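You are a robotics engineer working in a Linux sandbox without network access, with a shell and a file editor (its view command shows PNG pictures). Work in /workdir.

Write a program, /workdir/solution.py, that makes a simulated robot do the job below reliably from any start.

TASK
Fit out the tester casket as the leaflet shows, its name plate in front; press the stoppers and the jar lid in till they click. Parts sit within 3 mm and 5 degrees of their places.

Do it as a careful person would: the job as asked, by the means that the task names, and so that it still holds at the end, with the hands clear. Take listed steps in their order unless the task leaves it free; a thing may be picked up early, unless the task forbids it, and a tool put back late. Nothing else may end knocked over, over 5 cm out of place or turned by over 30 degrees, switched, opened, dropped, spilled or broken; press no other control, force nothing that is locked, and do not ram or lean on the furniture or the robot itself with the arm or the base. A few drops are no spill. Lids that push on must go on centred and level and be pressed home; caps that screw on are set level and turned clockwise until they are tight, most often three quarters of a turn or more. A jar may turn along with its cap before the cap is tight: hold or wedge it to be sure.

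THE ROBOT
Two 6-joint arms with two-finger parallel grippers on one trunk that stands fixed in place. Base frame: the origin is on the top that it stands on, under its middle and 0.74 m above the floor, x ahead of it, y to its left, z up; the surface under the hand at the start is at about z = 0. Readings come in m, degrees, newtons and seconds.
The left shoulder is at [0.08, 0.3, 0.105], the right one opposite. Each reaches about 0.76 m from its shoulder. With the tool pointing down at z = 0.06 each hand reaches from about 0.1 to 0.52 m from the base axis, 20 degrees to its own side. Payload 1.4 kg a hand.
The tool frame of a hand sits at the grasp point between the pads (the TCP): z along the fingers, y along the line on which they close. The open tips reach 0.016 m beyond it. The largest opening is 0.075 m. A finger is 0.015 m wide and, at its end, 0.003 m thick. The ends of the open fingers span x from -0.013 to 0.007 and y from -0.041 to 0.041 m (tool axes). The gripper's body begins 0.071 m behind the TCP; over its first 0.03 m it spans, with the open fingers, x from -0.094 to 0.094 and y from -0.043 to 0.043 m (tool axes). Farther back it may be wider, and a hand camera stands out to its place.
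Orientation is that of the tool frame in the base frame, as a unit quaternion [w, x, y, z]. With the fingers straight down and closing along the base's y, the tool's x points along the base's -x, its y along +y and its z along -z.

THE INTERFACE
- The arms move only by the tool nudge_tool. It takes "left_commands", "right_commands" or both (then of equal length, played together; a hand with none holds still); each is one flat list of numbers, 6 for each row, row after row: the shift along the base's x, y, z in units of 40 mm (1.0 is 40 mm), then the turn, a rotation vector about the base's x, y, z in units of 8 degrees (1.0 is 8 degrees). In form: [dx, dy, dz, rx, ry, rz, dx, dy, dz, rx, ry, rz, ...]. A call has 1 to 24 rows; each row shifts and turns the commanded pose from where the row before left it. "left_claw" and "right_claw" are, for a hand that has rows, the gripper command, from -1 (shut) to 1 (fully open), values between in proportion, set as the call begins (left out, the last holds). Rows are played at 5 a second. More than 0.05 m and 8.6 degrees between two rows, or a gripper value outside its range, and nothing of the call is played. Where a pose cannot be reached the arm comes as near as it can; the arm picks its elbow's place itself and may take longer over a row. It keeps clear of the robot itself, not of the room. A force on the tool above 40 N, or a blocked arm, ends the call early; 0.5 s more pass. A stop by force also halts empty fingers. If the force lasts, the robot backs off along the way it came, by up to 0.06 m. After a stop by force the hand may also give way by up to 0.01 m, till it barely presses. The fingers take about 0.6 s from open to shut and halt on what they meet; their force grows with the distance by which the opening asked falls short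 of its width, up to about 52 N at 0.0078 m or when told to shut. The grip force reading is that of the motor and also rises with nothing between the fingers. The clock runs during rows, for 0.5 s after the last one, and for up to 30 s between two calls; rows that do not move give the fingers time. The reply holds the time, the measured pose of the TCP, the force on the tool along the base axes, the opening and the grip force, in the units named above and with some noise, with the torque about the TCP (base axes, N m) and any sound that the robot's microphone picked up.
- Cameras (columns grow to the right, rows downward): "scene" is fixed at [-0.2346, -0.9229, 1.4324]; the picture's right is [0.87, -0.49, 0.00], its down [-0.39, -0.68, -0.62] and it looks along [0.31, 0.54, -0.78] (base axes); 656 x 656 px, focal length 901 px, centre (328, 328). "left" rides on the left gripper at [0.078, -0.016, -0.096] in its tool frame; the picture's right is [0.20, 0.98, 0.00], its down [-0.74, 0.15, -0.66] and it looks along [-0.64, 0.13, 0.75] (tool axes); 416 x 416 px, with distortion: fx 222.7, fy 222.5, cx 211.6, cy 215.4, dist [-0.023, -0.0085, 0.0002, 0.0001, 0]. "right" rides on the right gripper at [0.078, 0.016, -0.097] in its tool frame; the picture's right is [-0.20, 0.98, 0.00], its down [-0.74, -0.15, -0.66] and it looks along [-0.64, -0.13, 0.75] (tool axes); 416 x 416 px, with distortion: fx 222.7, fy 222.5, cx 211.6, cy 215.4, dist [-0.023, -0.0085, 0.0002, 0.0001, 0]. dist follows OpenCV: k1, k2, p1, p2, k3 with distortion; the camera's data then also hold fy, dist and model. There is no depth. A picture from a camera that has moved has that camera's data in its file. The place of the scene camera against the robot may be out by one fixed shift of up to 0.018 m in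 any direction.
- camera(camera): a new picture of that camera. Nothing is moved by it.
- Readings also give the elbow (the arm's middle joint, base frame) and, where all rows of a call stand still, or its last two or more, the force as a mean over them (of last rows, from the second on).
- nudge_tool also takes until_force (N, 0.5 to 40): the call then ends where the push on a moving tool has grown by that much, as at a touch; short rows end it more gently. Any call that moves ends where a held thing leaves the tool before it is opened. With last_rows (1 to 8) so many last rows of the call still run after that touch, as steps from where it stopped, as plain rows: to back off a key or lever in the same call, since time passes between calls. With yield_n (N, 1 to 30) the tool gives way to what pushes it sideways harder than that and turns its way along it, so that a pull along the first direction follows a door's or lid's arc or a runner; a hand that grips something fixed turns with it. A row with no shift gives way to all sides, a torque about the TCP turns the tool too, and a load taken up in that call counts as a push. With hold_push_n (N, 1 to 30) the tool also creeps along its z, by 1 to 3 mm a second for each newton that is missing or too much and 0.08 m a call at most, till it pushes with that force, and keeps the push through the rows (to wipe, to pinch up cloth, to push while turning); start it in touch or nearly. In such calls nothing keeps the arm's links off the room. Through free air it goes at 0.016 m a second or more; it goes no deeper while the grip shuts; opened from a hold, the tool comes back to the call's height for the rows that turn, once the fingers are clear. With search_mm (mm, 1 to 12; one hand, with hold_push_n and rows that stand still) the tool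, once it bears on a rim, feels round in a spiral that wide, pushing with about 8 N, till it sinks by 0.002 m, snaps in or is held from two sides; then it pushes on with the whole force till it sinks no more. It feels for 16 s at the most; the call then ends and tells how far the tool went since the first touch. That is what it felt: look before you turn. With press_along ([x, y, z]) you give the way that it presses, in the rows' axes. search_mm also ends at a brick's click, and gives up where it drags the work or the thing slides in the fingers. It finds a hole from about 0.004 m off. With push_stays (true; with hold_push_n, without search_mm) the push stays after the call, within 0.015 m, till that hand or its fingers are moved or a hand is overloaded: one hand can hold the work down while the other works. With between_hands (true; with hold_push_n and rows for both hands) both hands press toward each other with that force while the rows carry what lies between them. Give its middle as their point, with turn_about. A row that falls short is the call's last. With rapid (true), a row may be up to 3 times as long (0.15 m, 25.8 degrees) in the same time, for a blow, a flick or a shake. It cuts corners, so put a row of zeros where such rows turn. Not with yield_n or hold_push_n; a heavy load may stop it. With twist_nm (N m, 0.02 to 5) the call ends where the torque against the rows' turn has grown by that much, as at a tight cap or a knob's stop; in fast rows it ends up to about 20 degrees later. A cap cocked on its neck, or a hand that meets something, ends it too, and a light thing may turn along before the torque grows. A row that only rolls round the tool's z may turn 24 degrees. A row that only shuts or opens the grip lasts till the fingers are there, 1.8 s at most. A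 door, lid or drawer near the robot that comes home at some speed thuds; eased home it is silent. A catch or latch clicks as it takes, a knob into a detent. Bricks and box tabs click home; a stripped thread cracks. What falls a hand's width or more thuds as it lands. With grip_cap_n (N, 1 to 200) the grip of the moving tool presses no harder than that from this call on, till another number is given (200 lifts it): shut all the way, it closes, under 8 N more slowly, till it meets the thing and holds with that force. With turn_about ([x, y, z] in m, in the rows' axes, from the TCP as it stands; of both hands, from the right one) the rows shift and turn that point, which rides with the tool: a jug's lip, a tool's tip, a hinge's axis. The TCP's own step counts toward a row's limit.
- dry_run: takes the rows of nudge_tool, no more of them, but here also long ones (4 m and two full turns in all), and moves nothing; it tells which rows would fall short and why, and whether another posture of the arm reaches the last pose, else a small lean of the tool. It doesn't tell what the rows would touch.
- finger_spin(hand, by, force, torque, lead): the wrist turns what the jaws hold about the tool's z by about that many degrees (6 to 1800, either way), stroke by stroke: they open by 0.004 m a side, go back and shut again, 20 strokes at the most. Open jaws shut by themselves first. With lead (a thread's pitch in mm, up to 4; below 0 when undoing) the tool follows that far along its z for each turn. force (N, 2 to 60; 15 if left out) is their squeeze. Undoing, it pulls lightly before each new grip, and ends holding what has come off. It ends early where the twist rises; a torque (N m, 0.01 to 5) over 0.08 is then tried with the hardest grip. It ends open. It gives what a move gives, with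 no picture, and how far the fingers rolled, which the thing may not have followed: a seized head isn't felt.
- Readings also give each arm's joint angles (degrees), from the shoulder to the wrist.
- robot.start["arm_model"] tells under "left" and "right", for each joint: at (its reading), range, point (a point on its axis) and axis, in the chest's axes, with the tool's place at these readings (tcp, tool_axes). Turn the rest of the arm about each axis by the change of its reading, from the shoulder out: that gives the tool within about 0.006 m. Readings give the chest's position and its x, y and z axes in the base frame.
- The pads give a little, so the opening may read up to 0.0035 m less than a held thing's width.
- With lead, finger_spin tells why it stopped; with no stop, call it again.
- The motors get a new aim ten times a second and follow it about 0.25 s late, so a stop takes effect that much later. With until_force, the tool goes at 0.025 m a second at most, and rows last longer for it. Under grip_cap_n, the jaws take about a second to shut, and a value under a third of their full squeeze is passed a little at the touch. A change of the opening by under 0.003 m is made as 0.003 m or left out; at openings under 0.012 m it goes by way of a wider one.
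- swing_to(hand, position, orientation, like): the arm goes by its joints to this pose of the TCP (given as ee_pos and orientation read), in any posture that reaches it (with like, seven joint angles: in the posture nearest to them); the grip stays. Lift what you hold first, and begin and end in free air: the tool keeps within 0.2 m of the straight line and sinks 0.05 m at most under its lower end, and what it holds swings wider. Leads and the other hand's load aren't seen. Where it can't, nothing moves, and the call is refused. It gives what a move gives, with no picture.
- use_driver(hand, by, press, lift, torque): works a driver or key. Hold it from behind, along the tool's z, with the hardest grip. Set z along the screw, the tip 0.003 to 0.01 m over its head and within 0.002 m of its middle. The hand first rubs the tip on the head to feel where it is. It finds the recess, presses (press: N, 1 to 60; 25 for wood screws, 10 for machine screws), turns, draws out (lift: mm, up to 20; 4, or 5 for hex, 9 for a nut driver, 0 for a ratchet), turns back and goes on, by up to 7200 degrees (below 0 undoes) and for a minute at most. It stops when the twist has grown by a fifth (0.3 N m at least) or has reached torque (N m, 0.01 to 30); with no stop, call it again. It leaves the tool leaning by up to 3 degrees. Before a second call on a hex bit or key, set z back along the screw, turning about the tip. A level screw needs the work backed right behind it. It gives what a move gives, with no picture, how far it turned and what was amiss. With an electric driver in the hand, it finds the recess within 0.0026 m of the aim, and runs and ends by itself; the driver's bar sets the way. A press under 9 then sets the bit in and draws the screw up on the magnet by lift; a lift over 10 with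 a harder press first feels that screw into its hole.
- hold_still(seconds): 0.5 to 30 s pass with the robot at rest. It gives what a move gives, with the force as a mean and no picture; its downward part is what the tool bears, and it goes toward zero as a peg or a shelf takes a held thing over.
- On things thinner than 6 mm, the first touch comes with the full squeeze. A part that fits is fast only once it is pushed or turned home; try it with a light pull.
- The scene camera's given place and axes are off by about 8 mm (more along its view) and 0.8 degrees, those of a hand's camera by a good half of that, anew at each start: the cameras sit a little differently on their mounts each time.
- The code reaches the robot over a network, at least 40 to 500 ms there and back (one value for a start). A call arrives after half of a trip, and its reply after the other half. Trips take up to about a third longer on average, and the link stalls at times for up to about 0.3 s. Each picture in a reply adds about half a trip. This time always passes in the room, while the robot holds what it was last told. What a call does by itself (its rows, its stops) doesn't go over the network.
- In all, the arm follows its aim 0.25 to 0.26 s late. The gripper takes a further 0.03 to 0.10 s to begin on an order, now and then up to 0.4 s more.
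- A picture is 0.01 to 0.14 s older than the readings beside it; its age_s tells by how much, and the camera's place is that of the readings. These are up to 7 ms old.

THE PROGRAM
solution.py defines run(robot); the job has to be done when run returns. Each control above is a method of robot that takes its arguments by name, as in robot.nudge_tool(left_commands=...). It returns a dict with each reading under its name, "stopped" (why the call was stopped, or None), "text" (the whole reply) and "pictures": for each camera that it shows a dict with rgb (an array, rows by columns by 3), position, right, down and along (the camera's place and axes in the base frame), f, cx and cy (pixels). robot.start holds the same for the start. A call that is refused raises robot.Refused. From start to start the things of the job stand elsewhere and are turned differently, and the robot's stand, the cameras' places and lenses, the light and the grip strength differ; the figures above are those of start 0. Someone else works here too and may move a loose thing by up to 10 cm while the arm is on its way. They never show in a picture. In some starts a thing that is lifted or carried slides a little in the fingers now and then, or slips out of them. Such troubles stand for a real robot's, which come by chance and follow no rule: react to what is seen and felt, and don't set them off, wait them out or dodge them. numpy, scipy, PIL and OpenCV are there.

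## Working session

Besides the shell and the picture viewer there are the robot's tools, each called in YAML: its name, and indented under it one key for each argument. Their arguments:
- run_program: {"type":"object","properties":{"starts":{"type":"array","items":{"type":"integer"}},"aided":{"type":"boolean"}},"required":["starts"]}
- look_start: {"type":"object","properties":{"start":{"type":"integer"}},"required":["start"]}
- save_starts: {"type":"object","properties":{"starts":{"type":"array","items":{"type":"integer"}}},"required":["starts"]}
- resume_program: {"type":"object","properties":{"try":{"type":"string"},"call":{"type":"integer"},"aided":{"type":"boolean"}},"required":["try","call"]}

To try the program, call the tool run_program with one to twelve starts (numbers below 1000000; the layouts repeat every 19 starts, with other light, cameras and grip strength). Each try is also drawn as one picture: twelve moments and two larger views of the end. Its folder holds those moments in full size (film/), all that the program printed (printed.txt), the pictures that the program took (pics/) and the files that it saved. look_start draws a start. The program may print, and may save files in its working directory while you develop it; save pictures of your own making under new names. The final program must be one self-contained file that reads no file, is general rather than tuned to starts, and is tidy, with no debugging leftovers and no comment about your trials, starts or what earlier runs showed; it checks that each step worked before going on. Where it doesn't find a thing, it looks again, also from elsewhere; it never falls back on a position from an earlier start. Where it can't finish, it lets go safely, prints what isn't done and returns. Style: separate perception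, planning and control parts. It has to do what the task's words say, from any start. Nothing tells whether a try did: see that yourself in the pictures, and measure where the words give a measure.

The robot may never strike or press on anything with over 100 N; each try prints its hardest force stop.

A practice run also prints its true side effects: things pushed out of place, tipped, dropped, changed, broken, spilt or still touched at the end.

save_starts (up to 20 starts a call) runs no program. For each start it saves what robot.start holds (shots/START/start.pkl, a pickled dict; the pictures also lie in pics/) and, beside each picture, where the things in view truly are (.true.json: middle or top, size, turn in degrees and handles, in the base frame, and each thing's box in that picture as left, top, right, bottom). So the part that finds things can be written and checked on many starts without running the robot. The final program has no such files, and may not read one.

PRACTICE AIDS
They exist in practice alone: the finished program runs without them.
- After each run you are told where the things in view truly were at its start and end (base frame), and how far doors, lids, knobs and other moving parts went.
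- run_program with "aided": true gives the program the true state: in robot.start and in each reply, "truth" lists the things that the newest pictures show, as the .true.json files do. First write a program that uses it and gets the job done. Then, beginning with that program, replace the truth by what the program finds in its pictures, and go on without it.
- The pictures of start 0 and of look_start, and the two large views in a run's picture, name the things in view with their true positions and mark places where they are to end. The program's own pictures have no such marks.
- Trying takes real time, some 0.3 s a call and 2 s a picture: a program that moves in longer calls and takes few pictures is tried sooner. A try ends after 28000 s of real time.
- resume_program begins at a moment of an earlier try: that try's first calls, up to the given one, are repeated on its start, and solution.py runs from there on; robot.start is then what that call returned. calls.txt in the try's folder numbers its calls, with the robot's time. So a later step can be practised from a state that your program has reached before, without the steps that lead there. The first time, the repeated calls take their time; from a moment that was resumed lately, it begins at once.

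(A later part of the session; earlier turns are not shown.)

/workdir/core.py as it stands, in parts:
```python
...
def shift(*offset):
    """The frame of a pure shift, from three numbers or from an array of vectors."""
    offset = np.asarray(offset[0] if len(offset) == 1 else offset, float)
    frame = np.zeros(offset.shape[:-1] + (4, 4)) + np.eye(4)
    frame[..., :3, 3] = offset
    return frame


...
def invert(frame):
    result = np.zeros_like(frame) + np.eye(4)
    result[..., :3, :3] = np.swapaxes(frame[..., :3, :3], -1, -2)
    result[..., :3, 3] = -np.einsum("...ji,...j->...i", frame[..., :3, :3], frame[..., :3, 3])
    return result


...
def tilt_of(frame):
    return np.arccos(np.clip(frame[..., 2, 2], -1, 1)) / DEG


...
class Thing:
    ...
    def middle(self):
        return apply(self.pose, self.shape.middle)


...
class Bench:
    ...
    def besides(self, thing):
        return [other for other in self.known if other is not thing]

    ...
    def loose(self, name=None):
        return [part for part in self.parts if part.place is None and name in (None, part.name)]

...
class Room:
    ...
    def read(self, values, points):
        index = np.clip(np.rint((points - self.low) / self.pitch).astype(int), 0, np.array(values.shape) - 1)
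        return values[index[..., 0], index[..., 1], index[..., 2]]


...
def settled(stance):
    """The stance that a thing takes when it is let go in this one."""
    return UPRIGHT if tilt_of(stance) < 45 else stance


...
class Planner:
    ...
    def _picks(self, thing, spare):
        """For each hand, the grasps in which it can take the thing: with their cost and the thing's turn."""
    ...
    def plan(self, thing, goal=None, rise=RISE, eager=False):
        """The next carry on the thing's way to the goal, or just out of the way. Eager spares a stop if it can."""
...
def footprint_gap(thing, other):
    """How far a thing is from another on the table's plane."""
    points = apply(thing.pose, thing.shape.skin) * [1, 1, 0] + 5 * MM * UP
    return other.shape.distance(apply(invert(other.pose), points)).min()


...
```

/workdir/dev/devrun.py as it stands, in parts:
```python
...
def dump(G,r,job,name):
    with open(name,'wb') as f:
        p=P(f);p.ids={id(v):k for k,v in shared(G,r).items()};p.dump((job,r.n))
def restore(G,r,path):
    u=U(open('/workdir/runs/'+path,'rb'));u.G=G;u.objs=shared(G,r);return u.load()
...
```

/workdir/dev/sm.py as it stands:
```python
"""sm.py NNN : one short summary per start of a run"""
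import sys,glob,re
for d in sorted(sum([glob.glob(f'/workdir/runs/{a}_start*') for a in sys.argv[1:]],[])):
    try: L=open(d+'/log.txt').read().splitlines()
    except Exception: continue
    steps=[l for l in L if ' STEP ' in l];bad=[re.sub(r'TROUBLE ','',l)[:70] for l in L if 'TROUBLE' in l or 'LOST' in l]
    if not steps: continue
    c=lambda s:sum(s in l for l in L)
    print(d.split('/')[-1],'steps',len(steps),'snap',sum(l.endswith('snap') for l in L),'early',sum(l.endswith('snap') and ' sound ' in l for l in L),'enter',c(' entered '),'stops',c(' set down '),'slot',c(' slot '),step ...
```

run_program:
  starts: [115,119,132,133,134,135,136,137,138,139]
  aided: true

```text
start 115: the program ran to its end; ended at 1863 s after 1066 calls; force stops 0; side effects: none; picture: runs/028_start115/film.png
truly, at the start (base frame, m): tester casket middle [0.213, -0.003, 0.021], turned -70.0 degrees; long divider middle [0.427, -0.303, 0.022], turned -91.0 degrees; short divider middle [0.379, -0.251, 0.022], turned -91.0 degrees; short divider middle [0.378, -0.355, 0.022], turned -91.0 degrees; short divider middle [0.331, -0.302, 0.022], turned -91.0 degrees; red decanter middle [0.375, 0.001, 0.032], turned -59.0 degrees; green decanter middle [0.029, 0.096, 0.032], turned -15.0 degrees; blue decanter middle [0.157, 0.275, 0.032], turned -113.0 degrees; yellow decanter middle [0.475, 0.265, 0.032], turned 46.0 degrees; white decanter middle [0.237, 0.279, 0.032], turned -128.0 degrees; oudh jar middle [0.405, -0.067, 0.028], turned -14.0 degrees; copper funnel middle [0.528, 0.186, 0.028], turned 101.0 degrees; decanter stopper middle [0.341, -0.113, 0.009], turned -179.0 degrees; decanter stopper middle [0.342, -0.077, 0.009], turned -126.0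 degrees; decanter stopper middle [0.279, -0.306, 0.009], turned -25.0 degrees; decanter stopper middle [0.13, -0.178, 0.009], turned 34.0 degrees
truly, at the end (base frame, m): tester casket middle [0.208, -0.001, 0.021], turned -91.0 degrees; long divider middle [0.208, 0.0, 0.025], turned -91.0 degrees; short divider middle [0.208, 0.042, 0.025], turned 179.0 degrees; short divider middle [0.208, 0.0, 0.025], turned -1.0 degrees; short divider middle [0.207, -0.043, 0.025], turned 179.0 degrees; red decanter middle [0.229, 0.064, 0.042], turned -1.0 degrees; green decanter middle [0.228, 0.022, 0.042], turned 0.0 degrees; blue decanter middle [0.229, -0.02, 0.042], turned -90.0 degrees; purple decanter middle [0.187, 0.063, 0.042], turned 179.0 degrees; yellow decanter middle [0.187, 0.022, 0.042], turned 180.0 degrees; white decanter middle [0.186, -0.021, 0.042], turned 89.0 degrees; oudh jar middle [0.229, -0.063, 0.038], turned -132.0 degrees; copper funnel middle [0.186, -0.062, 0.038], turned 49.0 degrees; decanter stopper middle [0.186, -0.021, 0.079], turned -47.0 degrees; decanter stopper middle [0.229, -0.02, 0.079], turned -132.0 degrees; decanter stopper middle [0.229, 0.064, 0.079], turned 45.0 degrees
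Done: the casket is fitted out, and the stoppers and the lid have clicked.
calls 1066 t 1863 cpu 111

start 119: the program ran to its end; ended at 2248 s after 1144 calls; force stops 0; side effects: none; picture: runs/028_start119/film.png
truly, at the start (base frame, m): tester casket middle [0.406, 0.095, 0.021], turned 2.0 degrees; long divider middle [0.504, -0.123, 0.022], turned -92.0 degrees; short divider middle [0.458, -0.07, 0.022], turned -92.0 degrees; short divider middle [0.454, -0.174, 0.022], turned -92.0 degrees; short divider middle [0.408, -0.12, 0.022], turned -92.0 degrees; red decanter middle [0.596, 0.489, 0.032], turned 110.0 degrees; green decanter middle [0.2, 0.159, 0.032], turned -116.0 degrees; blue decanter middle [0.375, 0.454, 0.032], turned 127.0 degrees; purple decanter middle [0.165, 0.397, 0.032], turned -24.0 degrees; yellow decanter middle [0.333, 0.219, 0.032], turned 34.0 degrees; white decanter middle [0.293, 0.487, 0.032], turned -112.0 degrees; oudh jar middle [0.301, 0.318, 0.028], turned 74.0 degrees; copper funnel middle [0.413, 0.297, 0.028], turned 83.0 degrees; decanter stopper middle [0.378, -0.266, 0.009], turned 85.0 degrees; decanter stopper middle [0.494, 0.183, 0.009], turned -113.0 degrees; decanter stopper middle [0.287, -0.291, 0.009], turned -2.0 degrees
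truly, at the end (base frame, m): tester casket middle [0.207, -0.002, 0.021], turned -90.0 degrees; long divider middle [0.206, -0.002, 0.025], turned -90.0 degrees; short divider middle [0.207, -0.002, 0.025], turned 180.0 degrees; short divider middle [0.207, 0.04, 0.025], turned 180.0 degrees; short divider middle [0.206, -0.044, 0.025], turned 180.0 degrees; red decanter middle [0.228, 0.062, 0.042], turned 0.0 degrees; green decanter middle [0.229, 0.02, 0.042], turned 180.0 degrees; blue decanter middle [0.226, -0.023, 0.042], turned -90.0 degrees; purple decanter middle [0.185, 0.06, 0.042], turned 179.0 degrees; yellow decanter middle [0.185, 0.02, 0.042], turned 179.0 degrees; white decanter middle [0.185, -0.024, 0.042], turned 90.0 degrees; oudh jar middle [0.227, -0.065, 0.038], turned -102.0 degrees; copper funnel middle [0.185, -0.065, 0.038], turned 176.0 degrees; decanter stopper middle [0.185, 0.06, 0.079], turned 102.0 degrees; decanter stopper middle [0.228, 0.062, 0.079], turned 17.0 degrees; decanter stopper middle [0.229, 0.019, 0.079], turned 75.0 degrees
Done: the casket is fitted out, and the stoppers and the lid have clicked.
calls 1144 t 2248 cpu 129

start 132: the program ran to its end; ended at 2118 s after 1106 calls; force stops 0; side effects: none; picture: runs/028_start132/film.png
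truly, at the start (base frame, m): tester casket middle [0.287, 0.125, 0.021], turned 15.0 degrees; long divider middle [0.465, -0.146, 0.022], turned -96.0 degrees; short divider middle [0.423, -0.089, 0.022], turned -96.0 degrees; short divider middle [0.412, -0.193, 0.022], turned -96.0 degrees; short divider middle [0.37, -0.136, 0.022], turned -96.0 degrees; red decanter middle [0.454, 0.02, 0.032], turned -132.0 degrees; green decanter middle [0.446, 0.172, 0.032], turned 108.0 degrees; blue decanter middle [0.309, 0.431, 0.032], turned 95.0 degrees; purple decanter middle [0.432, 0.268, 0.032], turned -107.0 degrees; white decanter middle [0.283, 0.293, 0.032], turned -31.0 degrees; oudh jar middle [0.206, 0.244, 0.028], turned -14.0 degrees; copper funnel middle [0.368, 0.338, 0.028], turned -56.0 degrees; decanter stopper middle [0.22, -0.238, 0.009], turned 52.0 degrees; decanter stopper middle [0.308, -0.067, 0.009], turned -173.0 degrees; decanter stopper middle [0.538, -0.259, 0.009], turned -39.0 degrees; decanter stopper middle [0.444, -0.353, 0.009], turned -134.0 degrees
truly, at the end (base frame, m): tester casket middle [0.209, -0.002, 0.021], turned -90.0 degrees; long divider middle [0.208, -0.002, 0.025], turned -90.0 degrees; short divider middle [0.208, -0.003, 0.025], turned -180.0 degrees; short divider middle [0.208, -0.044, 0.025], turned -180.0 degrees; red decanter middle [0.229, 0.061, 0.042], turned -180.0 degrees; green decanter middle [0.228, 0.02, 0.042], turned 0.0 degrees; blue decanter middle [0.229, -0.022, 0.042], turned 0.0 degrees; purple decanter middle [0.187, 0.06, 0.042], turned -91.0 degrees; yellow decanter middle [0.187, 0.019, 0.042], turned 0.0 degrees; white decanter middle [0.187, -0.024, 0.042], turned 180.0 degrees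; oudh jar middle [0.23, -0.066, 0.038], turned 13.0 degrees; copper funnel middle [0.188, -0.066, 0.038], turned 20.0 degrees; decanter stopper middle [0.187, 0.019, 0.079], turned 73.0 degrees; decanter stopper middle [0.187, -0.024, 0.079], turned -42.0 degrees; decanter stopper middle [0.228, 0.02, 0.079], turned 105.0 degrees; decanter stopper middle [0.229, -0.022, 0.079], turned -105.0 degrees
Done: the casket is fitted out, and the stoppers and the lid have clicked.
calls 1106 t 2118 cpu 92

start 133: the program ran to its end; ended at 2062 s after 1124 calls; force stops 0; side effects: none; picture: runs/028_start133/film.png
truly, at the start (base frame, m): tester casket middle [0.413, -0.022, 0.021], turned -170.0 degrees; long divider middle [0.466, -0.212, 0.022], turned -91.0 degrees; short divider middle [0.419, -0.159, 0.022], turned -91.0 degrees; short divider middle [0.417, -0.263, 0.022], turned -91.0 degrees; short divider middle [0.37, -0.21, 0.022], turned -91.0 degrees; red decanter middle [0.261, 0.265, 0.032], turned 171.0 degrees; green decanter middle [0.188, 0.035, 0.032], turned -65.0 degrees; purple decanter middle [0.409, 0.286, 0.032], turned 20.0 degrees; yellow decanter middle [0.479, 0.391, 0.032], turned -11.0 degrees; white decanter middle [0.262, 0.032, 0.032], turned -180.0 degrees; oudh jar middle [0.28, 0.184, 0.028], turned -172.0 degrees; copper funnel middle [0.39, 0.392, 0.028], turned -13.0 degrees; decanter stopper middle [0.432, 0.093, 0.009], turned 104.0 degrees; decanter stopper middle [0.252, -0.384, 0.009], turned -109.0 degrees; decanter stopper middle [0.317, -0.206, 0.026], turned 70.0 degrees; decanter stopper middle [0.215, -0.139, 0.009], turned 44.0 degrees
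truly, at the end (base frame, m): tester casket middle [0.211, -0.001, 0.021], turned -90.0 degrees; long divider middle [0.21, -0.001, 0.025], turned 90.0 degrees; short divider middle [0.21, -0.001, 0.025], turned 180.0 degrees; short divider middle [0.21, 0.041, 0.025], turned -180.0 degrees; short divider middle [0.21, -0.043, 0.025], turned -180.0 degrees; red decanter middle [0.231, 0.063, 0.042], turned 90.0 degrees; green decanter middle [0.23, 0.019, 0.042], turned -180.0 degrees; blue decanter middle [0.23, -0.021, 0.042], turned 0.0 degrees; purple decanter middle [0.19, 0.062, 0.042], turned 0.0 degrees; yellow decanter middle [0.189, 0.021, 0.042], turned -90.0 degrees; white decanter middle [0.188, -0.021, 0.042], turned -90.0 degrees; oudh jar middle [0.231, -0.064, 0.038], turned -51.0 degrees; copper funnel middle [0.19, -0.063, 0.038], turned 45.0 degrees; decanter stopper middle [0.23, 0.018, 0.079], turned -46.0 degrees; decanter stopper middle [0.231, 0.063, 0.079], turned 15.0 degrees; decanter stopper middle [0.23, -0.021, 0.079], turned -15.0 degrees
Done: the casket is fitted out, and the stoppers and the lid have clicked.
calls 1124 t 2062 cpu 130

start 134: the program ran to its end; ended at 1893 s after 1135 calls; force stops 0; side effects: none; picture: runs/028_start134/film.png
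truly, at the start (base frame, m): tester casket middle [0.213, -0.003, 0.021], turned -70.0 degrees; long divider middle [0.427, -0.303, 0.022], turned -91.0 degrees; short divider middle [0.379, -0.251, 0.022], turned -91.0 degrees; short divider middle [0.378, -0.355, 0.022], turned -91.0 degrees; short divider middle [0.331, -0.302, 0.022], turned -91.0 degrees; red decanter middle [0.375, 0.001, 0.032], turned -59.0 degrees; green decanter middle [0.029, 0.096, 0.032], turned -15.0 degrees; purple decanter middle [0.339, 0.073, 0.032], turned -56.0 degrees; yellow decanter middle [0.475, 0.265, 0.032], turned 46.0 degrees; white decanter middle [0.237, 0.279, 0.032], turned -128.0 degrees; oudh jar middle [0.405, -0.067, 0.028], turned -14.0 degrees; copper funnel middle [0.528, 0.186, 0.028], turned 101.0 degrees; decanter stopper middle [0.341, -0.113, 0.009], turned -179.0 degrees; decanter stopper middle [0.342, -0.077, 0.009], turned -126.0 degrees; decanter stopper middle [0.167, -0.346, 0.009], turned -39.0 degrees; decanter stopper middle [0.279, -0.306, 0.009], turned -25.0 degrees
truly, at the end (base frame, m): tester casket middle [0.207, -0.003, 0.021], turned -90.0 degrees; long divider middle [0.207, -0.003, 0.025], turned -90.0 degrees; short divider middle [0.207, 0.039, 0.025], turned 180.0 degrees; short divider middle [0.207, -0.003, 0.025], turned 180.0 degrees; short divider middle [0.207, -0.045, 0.025], turned 180.0 degrees; red decanter middle [0.229, 0.06, 0.042], turned -2.0 degrees; green decanter middle [0.227, 0.019, 0.042], turned -1.0 degrees; blue decanter middle [0.227, -0.023, 0.042], turned -91.0 degrees; purple decanter middle [0.186, 0.061, 0.042], turned -90.0 degrees; yellow decanter middle [0.186, 0.019, 0.042], turned 180.0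 degrees; white decanter middle [0.186, -0.025, 0.042], turned -1.0 degrees; oudh jar middle [0.228, -0.067, 0.038], turned -131.0 degrees; copper funnel middle [0.184, -0.065, 0.038], turned 49.0 degrees; decanter stopper middle [0.186, 0.019, 0.079], turned 90.0 degrees; decanter stopper middle [0.186, -0.025, 0.079], turned -102.0 degrees; decanter stopper middle [0.227, 0.019, 0.079], turned 15.0 degrees
Done: the casket is fitted out, and the stoppers and the lid have clicked.
196 TROUBLE the divider did not go down
calls 1135 t 1893 cpu 95

start 135: the program ran to its end; ended at 2053 s after 1253 calls; force stops 0; side effects: none; picture: runs/028_start135/film.png
truly, at the start (base frame, m): tester casket middle [0.3, -0.229, 0.021], turned 2.0 degrees; long divider middle [0.477, -0.408, 0.022], turned -90.0 degrees; short divider middle [0.429, -0.356, 0.022], turned -90.0 degrees; short divider middle [0.43, -0.46, 0.022], turned -90.0 degrees; short divider middle [0.381, -0.409, 0.022], turned -90.0 degrees; red decanter middle [0.503, 0.226, 0.032], turned 59.0 degrees; green decanter middle [0.355, 0.252, 0.032], turned 107.0 degrees; blue decanter middle [0.161, 0.11, 0.032], turned -57.0 degrees; purple decanter middle [0.281, 0.084, 0.032], turned 170.0 degrees; yellow decanter middle [0.141, -0.11, 0.032], turned -26.0 degrees; white decanter middle [0.371, 0.036, 0.032], turned -66.0 degrees; oudh jar middle [0.295, 0.162, 0.028], turned 109.0 degrees; copper funnel middle [0.357, -0.066, 0.028], turned -66.0 degrees; decanter stopper middle [0.227, -0.498, 0.009], turned 70.0 degrees; decanter stopper middle [0.45, -0.208, 0.009], turned -119.0 degrees; decanter stopper middle [0.319, -0.452, 0.009], turned -124.0 degrees
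truly, at the end (base frame, m): tester casket middle [0.208, 0.007, 0.021], turned -90.0 degrees; long divider middle [0.208, 0.007, 0.025], turned -90.0 degrees; short divider middle [0.208, -0.035, 0.025], turned 180.0 degrees; short divider middle [0.208, 0.007, 0.025], turned 0.0 degrees; short divider middle [0.208, 0.05, 0.025], turned 0.0 degrees; red decanter middle [0.228, 0.071, 0.042], turned 0.0 degrees; green decanter middle [0.228, 0.028, 0.042], turned -1.0 degrees; blue decanter middle [0.227, -0.015, 0.042], turned 180.0 degrees; purple decanter middle [0.187, 0.071, 0.042], turned 0.0 degrees; yellow decanter middle [0.187, 0.028, 0.042], turned 90.0 degrees; white decanter middle [0.186, -0.014, 0.042], turned -179.0 degrees; oudh jar middle [0.228, -0.056, 0.038], turned 123.0 degrees; copper funnel middle [0.186, -0.056, 0.038], turned -5.0 degrees; decanter stopper middle [0.187, 0.071, 0.079], turned 13.0 degrees; decanter stopper middle [0.227, -0.015, 0.079], turned -106.0 degrees; decanter stopper middle [0.228, 0.071, 0.079], turned 79.0 degrees
Done: the casket is fitted out, and the stoppers and the lid have clicked.
213 TROUBLE the divider strayed from its groove
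224 TROUBLE the divider strayed from its groove
502 LOST white decanter [0.369 0.035 0.000]
calls 1253 t 2053 cpu 137

start 136: the program ran to its end; ended at 2117 s after 1136 calls; force stops 0; side effects: none; picture: runs/028_start136/film.png
truly, at the start (base frame, m): tester casket middle [0.382, -0.054, 0.021], turned -35.0 degrees; long divider middle [0.481, -0.316, 0.022], turned -92.0 degrees; short divider middle [0.434, -0.262, 0.022], turned -92.0 degrees; short divider middle [0.431, -0.366, 0.022], turned -92.0 degrees; short divider middle [0.385, -0.313, 0.022], turned -92.0 degrees; red decanter middle [0.546, 0.355, 0.032], turned 32.0 degrees; green decanter middle [0.243, -0.19, 0.032], turned 82.0 degrees; blue decanter middle [0.201, -0.014, 0.032], turned -136.0 degrees; purple decanter middle [0.288, 0.202, 0.032], turned -165.0 degrees; yellow decanter middle [0.323, 0.118, 0.032], turned 103.0 degrees; white decanter middle [0.143, 0.11, 0.032], turned -49.0 degrees; oudh jar middle [0.442, 0.227, 0.028], turned -165.0 degrees; copper funnel middle [0.226, 0.179, 0.028], turned -137.0 degrees; decanter stopper middle [0.545, -0.292, 0.009], turned 104.0 degrees; decanter stopper middle [0.218, -0.306, 0.009], turned -102.0 degrees; decanter stopper middle [0.298, -0.515, 0.009], turned 64.0 degrees
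truly, at the end (base frame, m): tester casket middle [0.206, -0.022, 0.021], turned -90.0 degrees; long divider middle [0.206, -0.022, 0.025], turned -90.0 degrees; short divider middle [0.206, 0.021, 0.025], turned -180.0 degrees; short divider middle [0.206, -0.064, 0.025], turned 0.0 degrees; short divider middle [0.206, -0.022, 0.025], turned -180.0 degrees; red decanter middle [0.225, 0.042, 0.042], turned -90.0 degrees; green decanter middle [0.225, 0.001, 0.042], turned -180.0 degrees; blue decanter middle [0.225, -0.044, 0.042], turned -90.0 degrees; purple decanter middle [0.185, 0.042, 0.042], turned -180.0 degrees; yellow decanter middle [0.184, 0.0, 0.042], turned -90.0 degrees; white decanter middle [0.183, -0.043, 0.042], turned 180.0 degrees; oudh jar middle [0.226, -0.084, 0.038], turned -79.0 degrees; copper funnel middle [0.183, -0.084, 0.038], turned 104.0 degrees; decanter stopper middle [0.225, -0.044, 0.079], turned 77.0 degrees; decanter stopper middle [0.185, 0.042, 0.079], turned 15.0 degrees; decanter stopper middle [0.184, 0.0, 0.079], turned -32.0 degrees
Done: the casket is fitted out, and the stoppers and the lid have clicked.
calls 1136 t 2116 cpu 122

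start 137: the program ran to its end; ended at 2221 s after 1138 calls; force stops 0; side effects: none; picture: runs/028_start137/film.png
truly, at the start (base frame, m): tester casket middle [0.41, -0.071, 0.021], turned 17.0 degrees; long divider middle [0.473, -0.31, 0.022], turned -90.0 degrees; short divider middle [0.425, -0.258, 0.022], turned -90.0 degrees; short divider middle [0.425, -0.362, 0.022], turned -90.0 degrees; short divider middle [0.377, -0.31, 0.022], turned -90.0 degrees; red decanter middle [0.339, 0.115, 0.032], turned -127.0 degrees; green decanter middle [0.333, 0.047, 0.032], turned 129.0 degrees; blue decanter middle [0.447, 0.121, 0.032], turned -122.0 degrees; purple decanter middle [0.442, 0.284, 0.032], turned 51.0 degrees; yellow decanter middle [0.54, 0.214, 0.032], turned -43.0 degrees; white decanter middle [0.187, 0.041, 0.032], turned 169.0 degrees; oudh jar middle [0.116, 0.037, 0.028], turned -32.0 degrees; decanter stopper middle [0.395, -0.177, 0.009], turned -13.0 degrees; decanter stopper middle [0.21, -0.3, 0.009], turned 156.0 degrees; decanter stopper middle [0.342, -0.314, 0.009], turned -105.0 degrees; decanter stopper middle [0.276, -0.153, 0.009], turned 64.0 degrees
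truly, at the end (base frame, m): tester casket middle [0.211, 0.001, 0.021], turned -90.0 degrees; long divider middle [0.211, 0.001, 0.025], turned -90.0 degrees; short divider middle [0.211, 0.043, 0.025], turned 180.0 degrees; short divider middle [0.211, 0.001, 0.025], turned 0.0 degrees; short divider middle [0.211, -0.041, 0.025], turned 180.0 degrees; red decanter middle [0.231, 0.066, 0.042], turned 90.0 degrees; green decanter middle [0.23, 0.02, 0.042], turned 180.0 degrees; blue decanter middle [0.231, -0.021, 0.042], turned -179.0 degrees; purple decanter middle [0.189, 0.064, 0.042], turned 0.0 degrees; yellow decanter middle [0.19, 0.021, 0.042], turned -91.0 degrees; white decanter middle [0.189, -0.02, 0.042], turned 0.0 degrees; oudh jar middle [0.232, -0.061, 0.038], turned 161.0 degrees; copper funnel middle [0.19, -0.062, 0.038], turned 79.0 degrees; decanter stopper middle [0.23, 0.02, 0.079], turned -29.0 degrees; decanter stopper middle [0.19, 0.021, 0.079], turned 5.0 degrees; decanter stopper middle [0.231, -0.02, 0.079], turned -75.0 degrees
Done: the casket is fitted out, and the stoppers and the lid have clicked.
404 LOST red decanter [0.338 0.117 0.000]
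415 FOUND red decanter [0.387 0.065 0.032] [0.0 0.0 1.0] False |T [0.387 0.065 0.032] -135 0
calls 1138 t 2221 cpu 115

start 138: the program ran to its end; ended at 1220 s after 691 calls; force stops 0; side effects: none; picture: runs/028_start138/film.png
truly, at the start (base frame, m): tester casket middle [0.406, 0.095, 0.021], turned 2.0 degrees; long divider middle [0.504, -0.123, 0.022], turned -92.0 degrees; short divider middle [0.458, -0.07, 0.022], turned -92.0 degrees; short divider middle [0.454, -0.174, 0.022], turned -92.0 degrees; short divider middle [0.408, -0.12, 0.022], turned -92.0 degrees; red decanter middle [0.596, 0.489, 0.032], turned 110.0 degrees; blue decanter middle [0.375, 0.454, 0.032], turned 127.0 degrees; purple decanter middle [0.165, 0.397, 0.032], turned -24.0 degrees; yellow decanter middle [0.333, 0.219, 0.032], turned 34.0 degrees; white decanter middle [0.293, 0.487, 0.032], turned -112.0 degrees; oudh jar middle [0.301, 0.318, 0.028], turned 74.0 degrees; copper funnel middle [0.413, 0.297, 0.028], turned 83.0 degrees; decanter stopper middle [0.378, -0.266, 0.009], turned 85.0 degrees; decanter stopper middle [0.494, 0.183, 0.009], turned -113.0 degrees; decanter stopper middle [0.287, -0.291, 0.009], turned -2.0 degrees; decanter stopper middle [0.213, -0.043, 0.009], turned 160.0 degrees
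truly, at the end (base frame, m): tester casket middle [0.205, -0.003, 0.021], turned -90.0 degrees; long divider middle [0.205, -0.003, 0.025], turned -90.0 degrees; short divider middle [0.204, -0.045, 0.025], turned 179.0 degrees; short divider middle [0.205, -0.003, 0.025], turned 180.0 degrees; red decanter middle [0.672, 0.538, 0.032], turned 111.0 degrees; purple decanter middle [0.165, 0.397, 0.032], turned -24.0 degrees; yellow decanter middle [0.333, 0.219, 0.032], turned 34.0 degrees; white decanter middle [0.293, 0.487, 0.032], turned -112.0 degrees; oudh jar middle [0.226, -0.066, 0.038], turned -102.0 degrees; copper funnel middle [0.183, -0.065, 0.038], turned 176.0 degrees; decanter stopper middle [0.378, -0.266, 0.009], turned 85.0 degrees; decanter stopper middle [0.287, -0.291, 0.009], turned -2.0 degrees; decanter stopper middle [0.197, -0.163, 0.009], turned 150.0 degrees; decanter stopper middle [0.105, 0.106, 0.009], turned -150.0 degrees; decanter stopper middle [0.233, -0.259, 0.009], turned 26.0 degrees; stopper holder middle [0.305, -0.13, 0.009], turned -90.0 degrees
Stopped: no way to carry the red decanter. Not done: red decanter, white decanter, yellow decanter, purple decanter, stopper of the white decanter, stopper of the yellow decanter, stopper of the purple decanter, stopper of the blue decanter, stopper of the green decanter, stopper of the red decanter, lid of the jar.
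406 LOST red decanter [0.601 0.489 0.000]
416 FOUND red decanter [0.677 0.535 0.032] [0.0 0.0 1.0] False |T [0.672 0.538 0.032] 111 0
416 LOST red decanter [0.677 0.535 0.000]
calls 691 t 1220 cpu 128

start 139: the program ran to its end; ended at 2175 s after 1139 calls; force stops 0; side effects: none; picture: runs/028_start139/film.png
truly, at the start (base frame, m): tester casket middle [0.378, -0.096, 0.021], turned -80.0 degrees; long divider middle [0.473, -0.359, 0.022], turned -85.0 degrees; short divider middle [0.421, -0.311, 0.022], turned -85.0 degrees; short divider middle [0.43, -0.415, 0.022], turned -85.0 degrees; short divider middle [0.378, -0.368, 0.022], turned -85.0 degrees; red decanter middle [0.124, -0.072, 0.032], turned -159.0 degrees; green decanter middle [0.184, -0.133, 0.032], turned -103.0 degrees; blue decanter middle [0.406, 0.206, 0.032], turned -22.0 degrees; purple decanter middle [0.369, 0.114, 0.032], turned 161.0 degrees; yellow decanter middle [0.284, 0.076, 0.032], turned 154.0 degrees; white decanter middle [0.396, 0.271, 0.032], turned -74.0 degrees; oudh jar middle [0.487, 0.199, 0.028], turned 86.0 degrees; copper funnel middle [0.591, 0.166, 0.028], turned -37.0 degrees; decanter stopper middle [0.258, -0.126, 0.009], turned -122.0 degrees; decanter stopper middle [0.18, -0.051, 0.009], turned -53.0 degrees; decanter stopper middle [0.239, -0.257, 0.009], turned 73.0 degrees
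truly, at the end (base frame, m): tester casket middle [0.206, 0.007, 0.021], turned -90.0 degrees; long divider middle [0.206, 0.008, 0.025], turned -90.0 degrees; short divider middle [0.206, 0.007, 0.025], turned -180.0 degrees; short divider middle [0.206, -0.034, 0.025], turned 0.0 degrees; short divider middle [0.205, 0.05, 0.025], turned 0.0 degrees; red decanter middle [0.226, 0.072, 0.042], turned 91.0 degrees; green decanter middle [0.226, 0.027, 0.042], turned -90.0 degrees; blue decanter middle [0.226, -0.012, 0.042], turned -90.0 degrees; purple decanter middle [0.184, 0.07, 0.042], turned 90.0 degrees; yellow decanter middle [0.184, 0.029, 0.042], turned -180.0 degrees; white decanter middle [0.184, -0.013, 0.042], turned 0.0 degrees; oudh jar middle [0.225, -0.053, 0.038], turned 55.0 degrees; copper funnel middle [0.184, -0.054, 0.038], turned -49.0 degrees; decanter stopper middle [0.226, -0.012, 0.079], turned -107.0 degrees; decanter stopper middle [0.226, 0.027, 0.079], turned 14.0 degrees; decanter stopper middle [0.226, 0.072, 0.079], turned 17.0 degrees
Done: the casket is fitted out, and the stoppers and the lid have clicked.
calls 1139 t 2175 cpu 130
```

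```bash
cd /workdir; python3 dev/sm.py 028; grep -n "^40[0-9] \|^41[0-9] " runs/028_start138/log.txt | cut -c1-200 | head -40; sed -n 1,195p src/a_base.py
```

```text
028_start115 steps 21 snap 7 early 0 enter 16 stops 7 slot 28 t 1847 cpu 110) | 
028_start119 steps 21 snap 7 early 0 enter 15 stops 9 slot 29 t 2225 cpu 127) | 
028_start132 steps 21 snap 7 early 0 enter 16 stops 8 slot 31 t 2102 cpu 91) | 
028_start133 steps 21 snap 7 early 0 enter 15 stops 8 slot 29 t 2050 cpu 129) | 
028_start134 steps 21 snap 7 early 0 enter 16 stops 7 slot 47 t 1875 cpu 94) | 196 the divider did not go down
028_start135 steps 25 snap 7 early 0 enter 17 stops 7 slot 61 t 2044 cpu 136) | 213 the divider strayed from its groove; 224 the divider strayed from its groove; 502 LOST white decanter [0.369 0.035 0.000]; 525 the right arm was stopped (stopped in row 5 (right hand): the held; 528 LOST white decanter [0.392 -0.023 0.024]; 556 the right arm was stopped (stopped in row 4 (right hand): the held; 556 the right arm was stopped (stopped in row 4 (right hand): the held; 559 LOST white decanter [0.367 -0.024 0.039]; 629 the right arm was stopped (stopped in row 5 (right hand): the held; 632 LOST yellow decanter [0.142 -0.110 0.025]; 1076 LOST stopper [0.306 -0.462 0.009]; 1089 n
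028_start136 steps 21 snap 7 early 0 enter 16 stops 8 slot 33 t 2105 cpu 120) | 
028_start137 steps 21 snap 7 early 0 enter 17 stops 7 slot 39 t 2198 cpu 113) | 404 LOST red decanter [0.338 0.117 0.000]
028_start138 steps 21 snap 0 early 0 enter 4 stops 3 slot 30 t 1199 cpu 124) | 406 LOST red decanter [0.601 0.489 0.000]; 416 LOST red decanter [0.677 0.535 0.000]; 438 no way to carry the red decanter; 446 LOST red decanter [0.675 0.539 0.000]; 498 no way to carry the red decanter; 503 LOST red decanter [0.676 0.539 0.000]; 538 no way to carry the red decanter; 543 LOST red decanter [0.679 0.537 0.000]; 554 no way to carry the red decanter; 560 LOST red decanter [0.673 0.536 0.000]; 571 no way to carry the red decanter; 577 LOST red decanter [0.678 0.538 0.000]; 588 no way to carry the red decanter; 594 LOST red decanter [0.674 0.536 0.000]; 605 no way to carry the red 
028_start139 steps 21 snap 7 early 0 enter 16 stops 9 slot 28 t 2152 cpu 128) | 
266:402 measure casket 0.79 0.50 258 [0.047 0.151 0.133] [0.030 0.141 -0.033] |T [0.205 -0.003 0.021] -90 0
267:402 measure green decanter 0.70 0.91 132 [-0.4 -1.4 0.2] [0.046 -0.117 0.505] |T [0.225 0.017 0.042] -179 0
268:402 in green decanter [1.4 -0.4 0.3] |T [0.225 0.017 0.042] -179 0
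269:402 STEP red decanter (t 738 cpu 61)
270:402 plan red decanter left 0.81 True tilt 30.00 0.00 [0.601 0.489] [0.227 0.060]
271:406 measure red decanter 0.11 0.01 141 [20.1 5.0 0.3] [0.011 0.075 -0.000] |T [0.672 0.538 0.032] 111 0
272:406 LOST red decanter [0.601 0.489 0.000]
273:416 find red decanter [0.677 0.535] 18.69 0.64 0.75
274:416 find red decanter [0.671 0.354] 0.00 0.64 0.00
275:416 find red decanter [0.671 0.536] -155.34 0.47 0.65
276:416 find red decanter [0.647 0.357] 170.00 0.39 0.00
277:416 find red decanter [0.656 0.333] -130.00 0.39 0.00
278:416 find red decanter [0.674 0.381] 90.00 0.37 0.00
279:416 find red decanter [0.227 0.060] -90.37 0.30 0.00
280:416 FOUND red decanter [0.677 0.535 0.032] [0.0 0.0 1.0] False |T [0.672 0.538 0.032] 111 0
281:416 LOST red decanter [0.677 0.535 0.000]
"""Fit out the tester casket as its leaflet shows, name plate towards the robot.

The file has four parts:
  geometry    frames, the arm's kinematics and the sizes of the parts
  perception  pictures, edge models, the calibration of the arms, finding the parts
  planning    clearances, grasps, places and paths
  control     moving the arms, and the steps of the job
Lengths are in metres and angles in degrees, but for twists, which hold radians.
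"""
import contextlib
import copy
import itertools
from dataclasses import dataclass, field, replace

import cv2
import numpy as np
from scipy import ndimage
from scipy.sparse.csgraph import dijkstra
from scipy.spatial.transform import Rotation

# ======================================================================================
# Geometry
# ======================================================================================

MM = 0.001
DEG = np.pi / 180
UP = np.array([0.0, 0.0, 1.0])
SIDES = {"left": 1, "right": -1}
ARM_BASES = {side: np.array([0.06, 0.3 * sign, 0.105]) for side, sign in SIDES.items()}


def note(*items):  # DEV
    pass  # DEV


def unit(v):
    return v / (np.linalg.norm(v, axis=-1, keepdims=True) + 1e-12)


def wrap(angle, period=360.0):
    return (angle + period / 2) % period - period / 2


def heading(v):
    return np.arctan2(v[..., 1], v[..., 0]) / DEG


def shift(*offset):
    """The frame of a pure shift, from three numbers or from an array of vectors."""
    offset = np.asarray(offset[0] if len(offset) == 1 else offset, float)
    frame = np.zeros(offset.shape[:-1] + (4, 4)) + np.eye(4)
    frame[..., :3, 3] = offset
    return frame


def at(x, y, z):
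    """The frame of a shift in mm."""
    return shift(x * MM, y * MM, z * MM)


def upwards(height):
    return shift(0, 0, height)


def turn(axis, angle):
    """The frame of a turn about 'x', 'y' or 'z'; the angle may be an array."""
    angle = np.asarray(angle, float) * DEG
    i, j = {"x": (1, 2), "y": (2, 0), "z": (0, 1)}[axis]
    frame = np.zeros(angle.shape + (4, 4)) + np.eye(4)
    frame[..., i, i] = frame[..., j, j] = np.cos(angle)
    frame[..., j, i] = np.sin(angle)
    frame[..., i, j] = -np.sin(angle)
    return frame


def on_table(x, y, yaw=0.0, z=0.0):
    return shift(x, y, z) @ turn("z", yaw)


def invert(frame):
    result = np.zeros_like(frame) + np.eye(4)
    result[..., :3, :3] = np.swapaxes(frame[..., :3, :3], -1, -2)
    result[..., :3, 3] = -np.einsum("...ji,...j->...i", frame[..., :3, :3], frame[..., :3, 3])
    return result


def apply(frame, points):
    """Points (n by 3, or one) carried by a frame, or by each of an array of frames."""
    points = np.asarray(points, float)
    if points.ndim == 1:
        return frame[..., :3, :3] @ points + frame[..., :3, 3]
    return points @ np.swapaxes(frame[..., :3, :3], -1, -2) + frame[..., None, :3, 3]


def from_twist(twist):
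    twist = np.asarray(twist, float)
    frame = shift(twist[..., :3])
    frame[..., :3, :3] = Rotation.from_rotvec(twist[..., 3:]).as_matrix()
    return frame


def to_twist(frame):
    return np.concatenate([frame[..., :3, 3], Rotation.from_matrix(frame[..., :3, :3]).as_rotvec()], -1)


def about(point, motion):
    """The motion with its turn centred on the point."""
    return shift(point) @ motion @ shift(-np.asarray(point))


def between(start, end, count):
    """Frames along the straight way from start (left out) to end."""
    step = to_twist(invert(start) @ end)
    return start @ from_twist(np.linspace(0, 1, count + 1)[1:, None] * step)


def tilt_of(frame):
    return np.arccos(np.clip(frame[..., 2, 2], -1, 1)) / DEG


def spread(x, y, z, rx, ry, rz):
    """The covariance of a twist from its standard deviations in mm and degrees."""
    return np.diag(np.array([x * MM, y * MM, z * MM, rx * DEG, ry * DEG, rz * DEG]) ** 2)


def carried(covariance, frame):
    """The covariance of a twist about this frame, for a twist about the frame that it is given in."""
    adjoint = np.kron(np.eye(2), frame[:3, :3])
    adjoint[:3, 3:] = np.cross(frame[:3, 3], frame[:3, :3].T).T
    return adjoint @ covariance @ adjoint.T


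FINGERS_DOWN = turn("y", 180)


class Linkage:
    """Kinematics of one arm. Joints: swing, shoulder, elbow, pitch, side, roll."""

    FOOT, UPPER, FORE, WRIST = 0.02, 0.264, np.hypot(0.245, 0.06), 0.074
    CRANK = np.arctan2(0.06, 0.245) / DEG
    HAND = np.array([0.044, 0.0, 0.1663])
    LOW = np.array([-148.0, -88.0, 2.0, -88.0, -88.0, -118.0])
    HIGH = np.array([148.0, 118.0, 175.0, 88.0, 88.0, 118.0])

    def __init__(self, base):
        self.base = np.asarray(base, float)

    def links(self, q):
        """The frames of the shoulder, the elbow, the wrist and the hand's root."""
        swing, shoulder, elbow, pitch, side, roll = np.moveaxis(np.asarray(q, float), -1, 0)
        upper = shift(self.base) @ turn("z", swing) @ shift(self.FOOT, 0, 0) @ turn("y", shoulder)
        fore = upper @ shift(0, 0, self.UPPER) @ turn("y", elbow - self.CRANK)
        wrist = fore @ shift(0, 0, self.FORE) @ turn("y", pitch + self.CRANK - 180)
        hand = wrist @ shift(0, 0, -self.WRIST) @ turn("x", side) @ turn("z", roll) @ FINGERS_DOWN
        return upper, fore, wrist, hand

    def forward(self, q):
        return self.links(q)[3] @ shift(self.HAND)

    def inverse(self, tool):
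        """Joint angles for tool poses; a pose out of reach gives an elbow beyond its range."""
        root = apply(tool, -self.HAND) - self.base
        swing = heading(root)
        rest = turn("z", -swing) @ tool @ FINGERS_DOWN
        pitch = np.arctan2(rest[..., 0, 2], rest[..., 2, 2])
        side = -np.arcsin(np.clip(rest[..., 1, 2], -1, 1))
        roll = np.arctan2(rest[..., 1, 0], rest[..., 1, 1])
        out = np.hypot(root[..., 0], root[..., 1]) - self.FOOT + self.WRIST * np.sin(pitch)
        up = root[..., 2] + self.WRIST * np.cos(pitch)
        cosine = (out**2 + up**2 - self.UPPER**2 - self.FORE**2) / (2 * self.UPPER * self.FORE)
        bend = np.arccos(np.clip(cosine, -1, 1))
        lean = np.arctan2(out, up) - np.arctan2(self.FORE * np.sin(bend), self.UPPER + self.FORE * np.cos(bend))
        elbow = bend / DEG + self.CRANK
        wrist = 180 + (pitch - lean) / DEG - elbow
        return np.stack([swing, lean / DEG, np.where(cosine < 1, elbow, -90), wrist, side / DEG, roll / DEG], -1)

    def margin(self, q):
        """Degrees left to the nearest joint end; a nearly straight elbow counts as one."""
        ends = np.minimum(q - self.LOW, self.HIGH - q).min(-1)
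        return np.minimum(ends, q[..., 2] - self.CRANK - 12)

    def torques(self, q, force, point):
        """Joint torques from a force on the hand at a point (both in the base frame)."""
        upper, fore, wrist, hand = self.links(q)
        axes = np.stack([upper[..., :3, 1] * 0 + UP, upper[..., :3, 1], fore[..., :3, 1], wrist[..., :3, 1],
                         wrist[..., :3, 0], -hand[..., :3, 2]], -2)
        pivots = np.stack([upper[..., :3, 3] * 0 + self.base] + [f[..., :3, 3] for f in (upper, fore, wrist, hand, hand)], -2)
        return (axes * np.cross(np.asarray(point)[..., None, :] - pivots, force)).sum(-1)

    def weight_torques(self, q):
        upper, fore, wrist, hand = self.links(q)
        torques = self.torques(q, -9.8 * UP, apply(hand, [0.015, 0, 0.04]))
        torques[..., :2] += self.torques(q, -13 * UP, fore[..., :3, 3])[..., :2]
        torques[..., :3] += self.torques(q, -9.8 * UP, wrist[..., :3, 3])[..., :3]
        return torques
```

```bash
cd /workdir; grep -h "LOST\|FOUND\|TROUBLE" runs/028_start135/log.txt | cut -c1-170; echo; for d in runs/02[0-8]_start*; do [ -f $d/log.txt ] && awk -v d=$d '/ LOST /{l=$0} / FOUND /{print d, l, "=>", $0}' $d/log.txt | grep "0.000\] =>\|casket" | cut -c6-190 | head -2; done | grep -v "^023" | head -30; grep -l "LOST casket" runs/02*/log.txt
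```

```text
213 TROUBLE the divider strayed from its groove
224 TROUBLE the divider strayed from its groove
502 LOST white decanter [0.369 0.035 0.000]
512 FOUND white decanter [0.392 -0.022 0.032] [0.0 0.0 1.0] False |T [0.392 -0.023 0.032] -63 0
525 TROUBLE the right arm was stopped (stopped in row 5 (right hand): the held thing left the tool; the commanded pose is now the measured one)
528 LOST white decanter [0.392 -0.023 0.024]
539 FOUND white decanter [0.391 -0.026 0.032] [0.0 0.0 1.0] False |T [0.391 -0.027 0.032] -69 0
556 TROUBLE the right arm was stopped (stopped in row 4 (right hand): the held thing left the tool; the commanded pose is now the measured one)
556 TROUBLE the right arm was stopped (stopped in row 4 (right hand): the held thing left the tool; the commanded pose is now the measured one)
559 LOST white decanter [0.367 -0.024 0.039]
570 FOUND white decanter [0.381 -0.029 0.032] [0.0 0.0 1.0] False |T [0.380 -0.028 0.032] -66 0
629 TROUBLE the right arm was stopped (stopped in row 5 (right hand): the held thing left the tool; the commanded pose is now the measured one)
632 LOST yellow decanter [0.142 -0.110 0.025]
641 FOUND yellow decanter [0.139 -0.109 0.032] [0.0 0.0 1.0] False |T [0.142 -0.107 0.032] -25 0
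1076 LOST stopper [0.306 -0.462 0.009]
1089 FOUND stopper [0.322 -0.451 0.009] [0.618 0.786 0.000] False |T [0.187 0.071 0.079] 13 0;[0.227 -0.015 0.079] -106 0
1089 TROUBLE no way to carry the stopper

022_start12 81 LOST red decanter [0.272 0.018 -0.000] => 93 FOUND red decanter [0.277 -0.047 0.032] [0.0 0.0 1.0] False |T [0.277 -0.046 0.032] -33 0
022_start13 557 LOST blue decanter [0.338 -0.060 0.000] => 579 FOUND blue decanter [0.308 -0.095 0.014] [-0.9 -0.5 -0.1] True |T [0.307 -0.096 0.018] -60 90
025_start101 330 LOST jar [0.140 0.663 0.000] => 395 FOUND jar [0.491 0.198 0.028] [0.0 0.0 1.0] False |T [0.487 0.199 0.028] 86 0
025_start107 330 LOST funnel [0.364 0.197 0.000] => 340 FOUND funnel [0.405 0.156 0.028] [0.0 0.0 1.0] False |T [0.403 0.157 0.028] -80 0
025_start110 401 LOST red decanter [0.236 0.397 0.000] => 409 FOUND red decanter [0.302 0.373 0.032] [0.0 0.0 1.0] False |T [0.304 0.372 0.032] 103 0
026_start112 505 LOST yellow decanter [0.244 0.172 0.000] => 513 FOUND yellow decanter [0.218 0.221 0.032] [0.0 0.0 1.0] False |T [0.218 0.221 0.032] 27 0
026_start113 288 LOST funnel [0.370 0.341 0.000] => 298 FOUND funnel [0.370 0.339 0.028] [0.0 0.0 1.0] False |T [0.368 0.338 0.028] -56 0
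026_start115 477 LOST blue decanter [0.154 0.278 0.000] => 480 FOUND blue decanter [0.154 0.195 0.032] [0.0 0.0 1.0] False |T [0.156 0.192 0.032] -114 0
026_start118 99 LOST white decanter [0.187 0.041 0.000] => 111 FOUND white decanter [0.187 0.041 0.032] [0.0 0.0 1.0] False |T [0.187 0.041 0.032] 169 0
026_start118 156 LOST white decanter [0.188 0.042 0.000] => 168 FOUND white decanter [0.188 0.041 0.032] [0.0 0.0 1.0] False |T [0.187 0.041 0.032] 169 0
027_start129 432 LOST white decanter [0.434 0.173 0.000] => 442 FOUND white decanter [0.423 0.107 0.032] [0.0 0.0 1.0] False |T [0.421 0.107 0.032] -155 0
028_start135 502 LOST white decanter [0.369 0.035 0.000] => 512 FOUND white decanter [0.392 -0.022 0.032] [0.0 0.0 1.0] False |T [0.392 -0.023 0.032] -63 0
028_start137 404 LOST red decanter [0.338 0.117 0.000] => 415 FOUND red decanter [0.387 0.065 0.032] [0.0 0.0 1.0] False |T [0.387 0.065 0.032] -135 0
028_start138 406 LOST red decanter [0.601 0.489 0.000] => 416 FOUND red decanter [0.677 0.535 0.032] [0.0 0.0 1.0] False |T [0.672 0.538 0.032] 111 0
028_start138 416 LOST red decanter [0.677 0.535 0.000] => 438 FOUND red decanter [0.675 0.539 0.032] [0.0 0.0 1.0] True |T [0.672 0.538 0.032] 111 0
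runs/020_start2/log.txt
runs/026_start119/log.txt
runs/027_start135/log.txt
```

```bash
cd /workdir; export OMP_NUM_THREADS=1 OPENBLAS_NUM_THREADS=1; cat > dev/mv.py <<'EOF'
"""mv.py part(0/1) n [full]: can the planner take parts that someone has moved by 5-10 cm"""
import sys,glob,time,pickle;sys.path[:0]=['/workdir','/workdir/dev']
import numpy as np,devrun,core as C
class R: pass
def runs():
    best={}
    for d in sorted(glob.glob('/workdir/runs/02[2-9]_start*')+glob.glob('/workdir/runs/03*_start*')):
        try: L=open(d+'/log.txt').read()
        except Exception: continue
        if 'STEP last look' in L and '023_' not in d and '022_' not in d: best[int(d.split('start')[1])%19]=d.split('/')[-1]
    return best
def steps(run):
    seen=set()
    for l in open(f'/workdir/runs/{run}/log.txt'):
        if ' STEP ' in l:
            n=l.split(' STEP ')[1].split(' (t')[0]
            if n not in seen: seen.add(n);yield n,int(l.split()[0])
def chain(job,th,goal,rise):
    seq=[]
    try:
        for i in range(6):
            m=job.planner.plan(th,goal,rise,i>0);seq.append('%d/%s'%(m.grasp.tilt,'G' if m.stance is None else '%d'%C.tilt_of(m.stance)))
            if m.stance is None: break
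            th.stance,th.fallen=C.settled(m.stance),False;th.pose=m.end@C.invert(m.stance)@th.stance
    except C.Stuck: seq.append('STUCK')
    return seq
if __name__=='__main__':
    half,n=int(sys.argv[1]),int(sys.argv[2]);tot=0;bad=[];t0=time.time()
    for lay,run in sorted(runs().items())[half::2]:
        rng=np.random.default_rng(lay)
        for name,call in steps(run):
            if name not in C.CELLS and not name.startswith('lid'): continue
            job,_=devrun.restore(vars(C),R(),'%s/state%04d.pkl'%(run,call))
            step=next(s for s in C.STEPS if str(s)==name);th=job.bench.loose(step.part)[0];p0=th.pose
            if p0 is None: continue
            for k in range(n):
                a,r=rng.uniform(0,6.283),rng.uniform(.05,.1);th.pose=C.shift(r*np.cos(a),r*np.sin(a),0)@p0
                if th.middle[0]>.69 or abs(th.middle[1])>.6 or min(C.footprint_gap(th,o) for o in job.bench.besides(th)+job.bench.stands)<.006: continue
                tot+=1
                if not any(job.planner._picks(th,s) for s in job.planner.SPARES):
                    o=min(job.bench.besides(th)+job.bench.stands,key=lambda o:C.footprint_gap(th,o))
                    bad.append((run,call,name,th.pose));print(lay,name,th.middle[:2].round(3),'r %.3f'%np.hypot(th.middle[0]-.06,abs(th.middle[1])-.3),o.name,'%.0f'%(1e3*C.footprint_gap(th,o)))
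    print('==',len(bad),'of',tot,'%.0fs'%(time.time()-t0),sorted(runs()));pickle.dump(bad,open(f'/tmp/mv{half}.pkl','wb'))
EOF
(timeout 550 python3 dev/mv.py 0 14 > /tmp/a0.txt 2>&1 &); timeout 550 python3 dev/mv.py 1 14 > /tmp/a1.txt 2>&1; sleep 5; cat /tmp/a0.txt /tmp/a1.txt | cut -c1-150
```

```text
6 funnel [0.67  0.162] r 0.626 leaflet 43
6 funnel [0.676 0.198] r 0.625 leaflet 78
6 funnel [0.688 0.174] r 0.640 leaflet 53
10 lid of the jar [0.13  0.276] r 0.074 arm's foot 15
== 4 of 960 36s [0, 1, 2, 3, 4, 5, 6, 7, 8, 9, 10, 11, 12, 13, 14, 15, 16, 17, 18]
9 red decanter [0.679 0.315] r 0.619 leaflet 79
9 red decanter [0.662 0.319] r 0.602 leaflet 83
13 jar [0.613 0.136] r 0.577 leaflet 12
== 3 of 878 34s [0, 1, 2, 3, 4, 5, 6, 7, 8, 9, 10, 11, 12, 13, 14, 15, 16, 17, 18]
```

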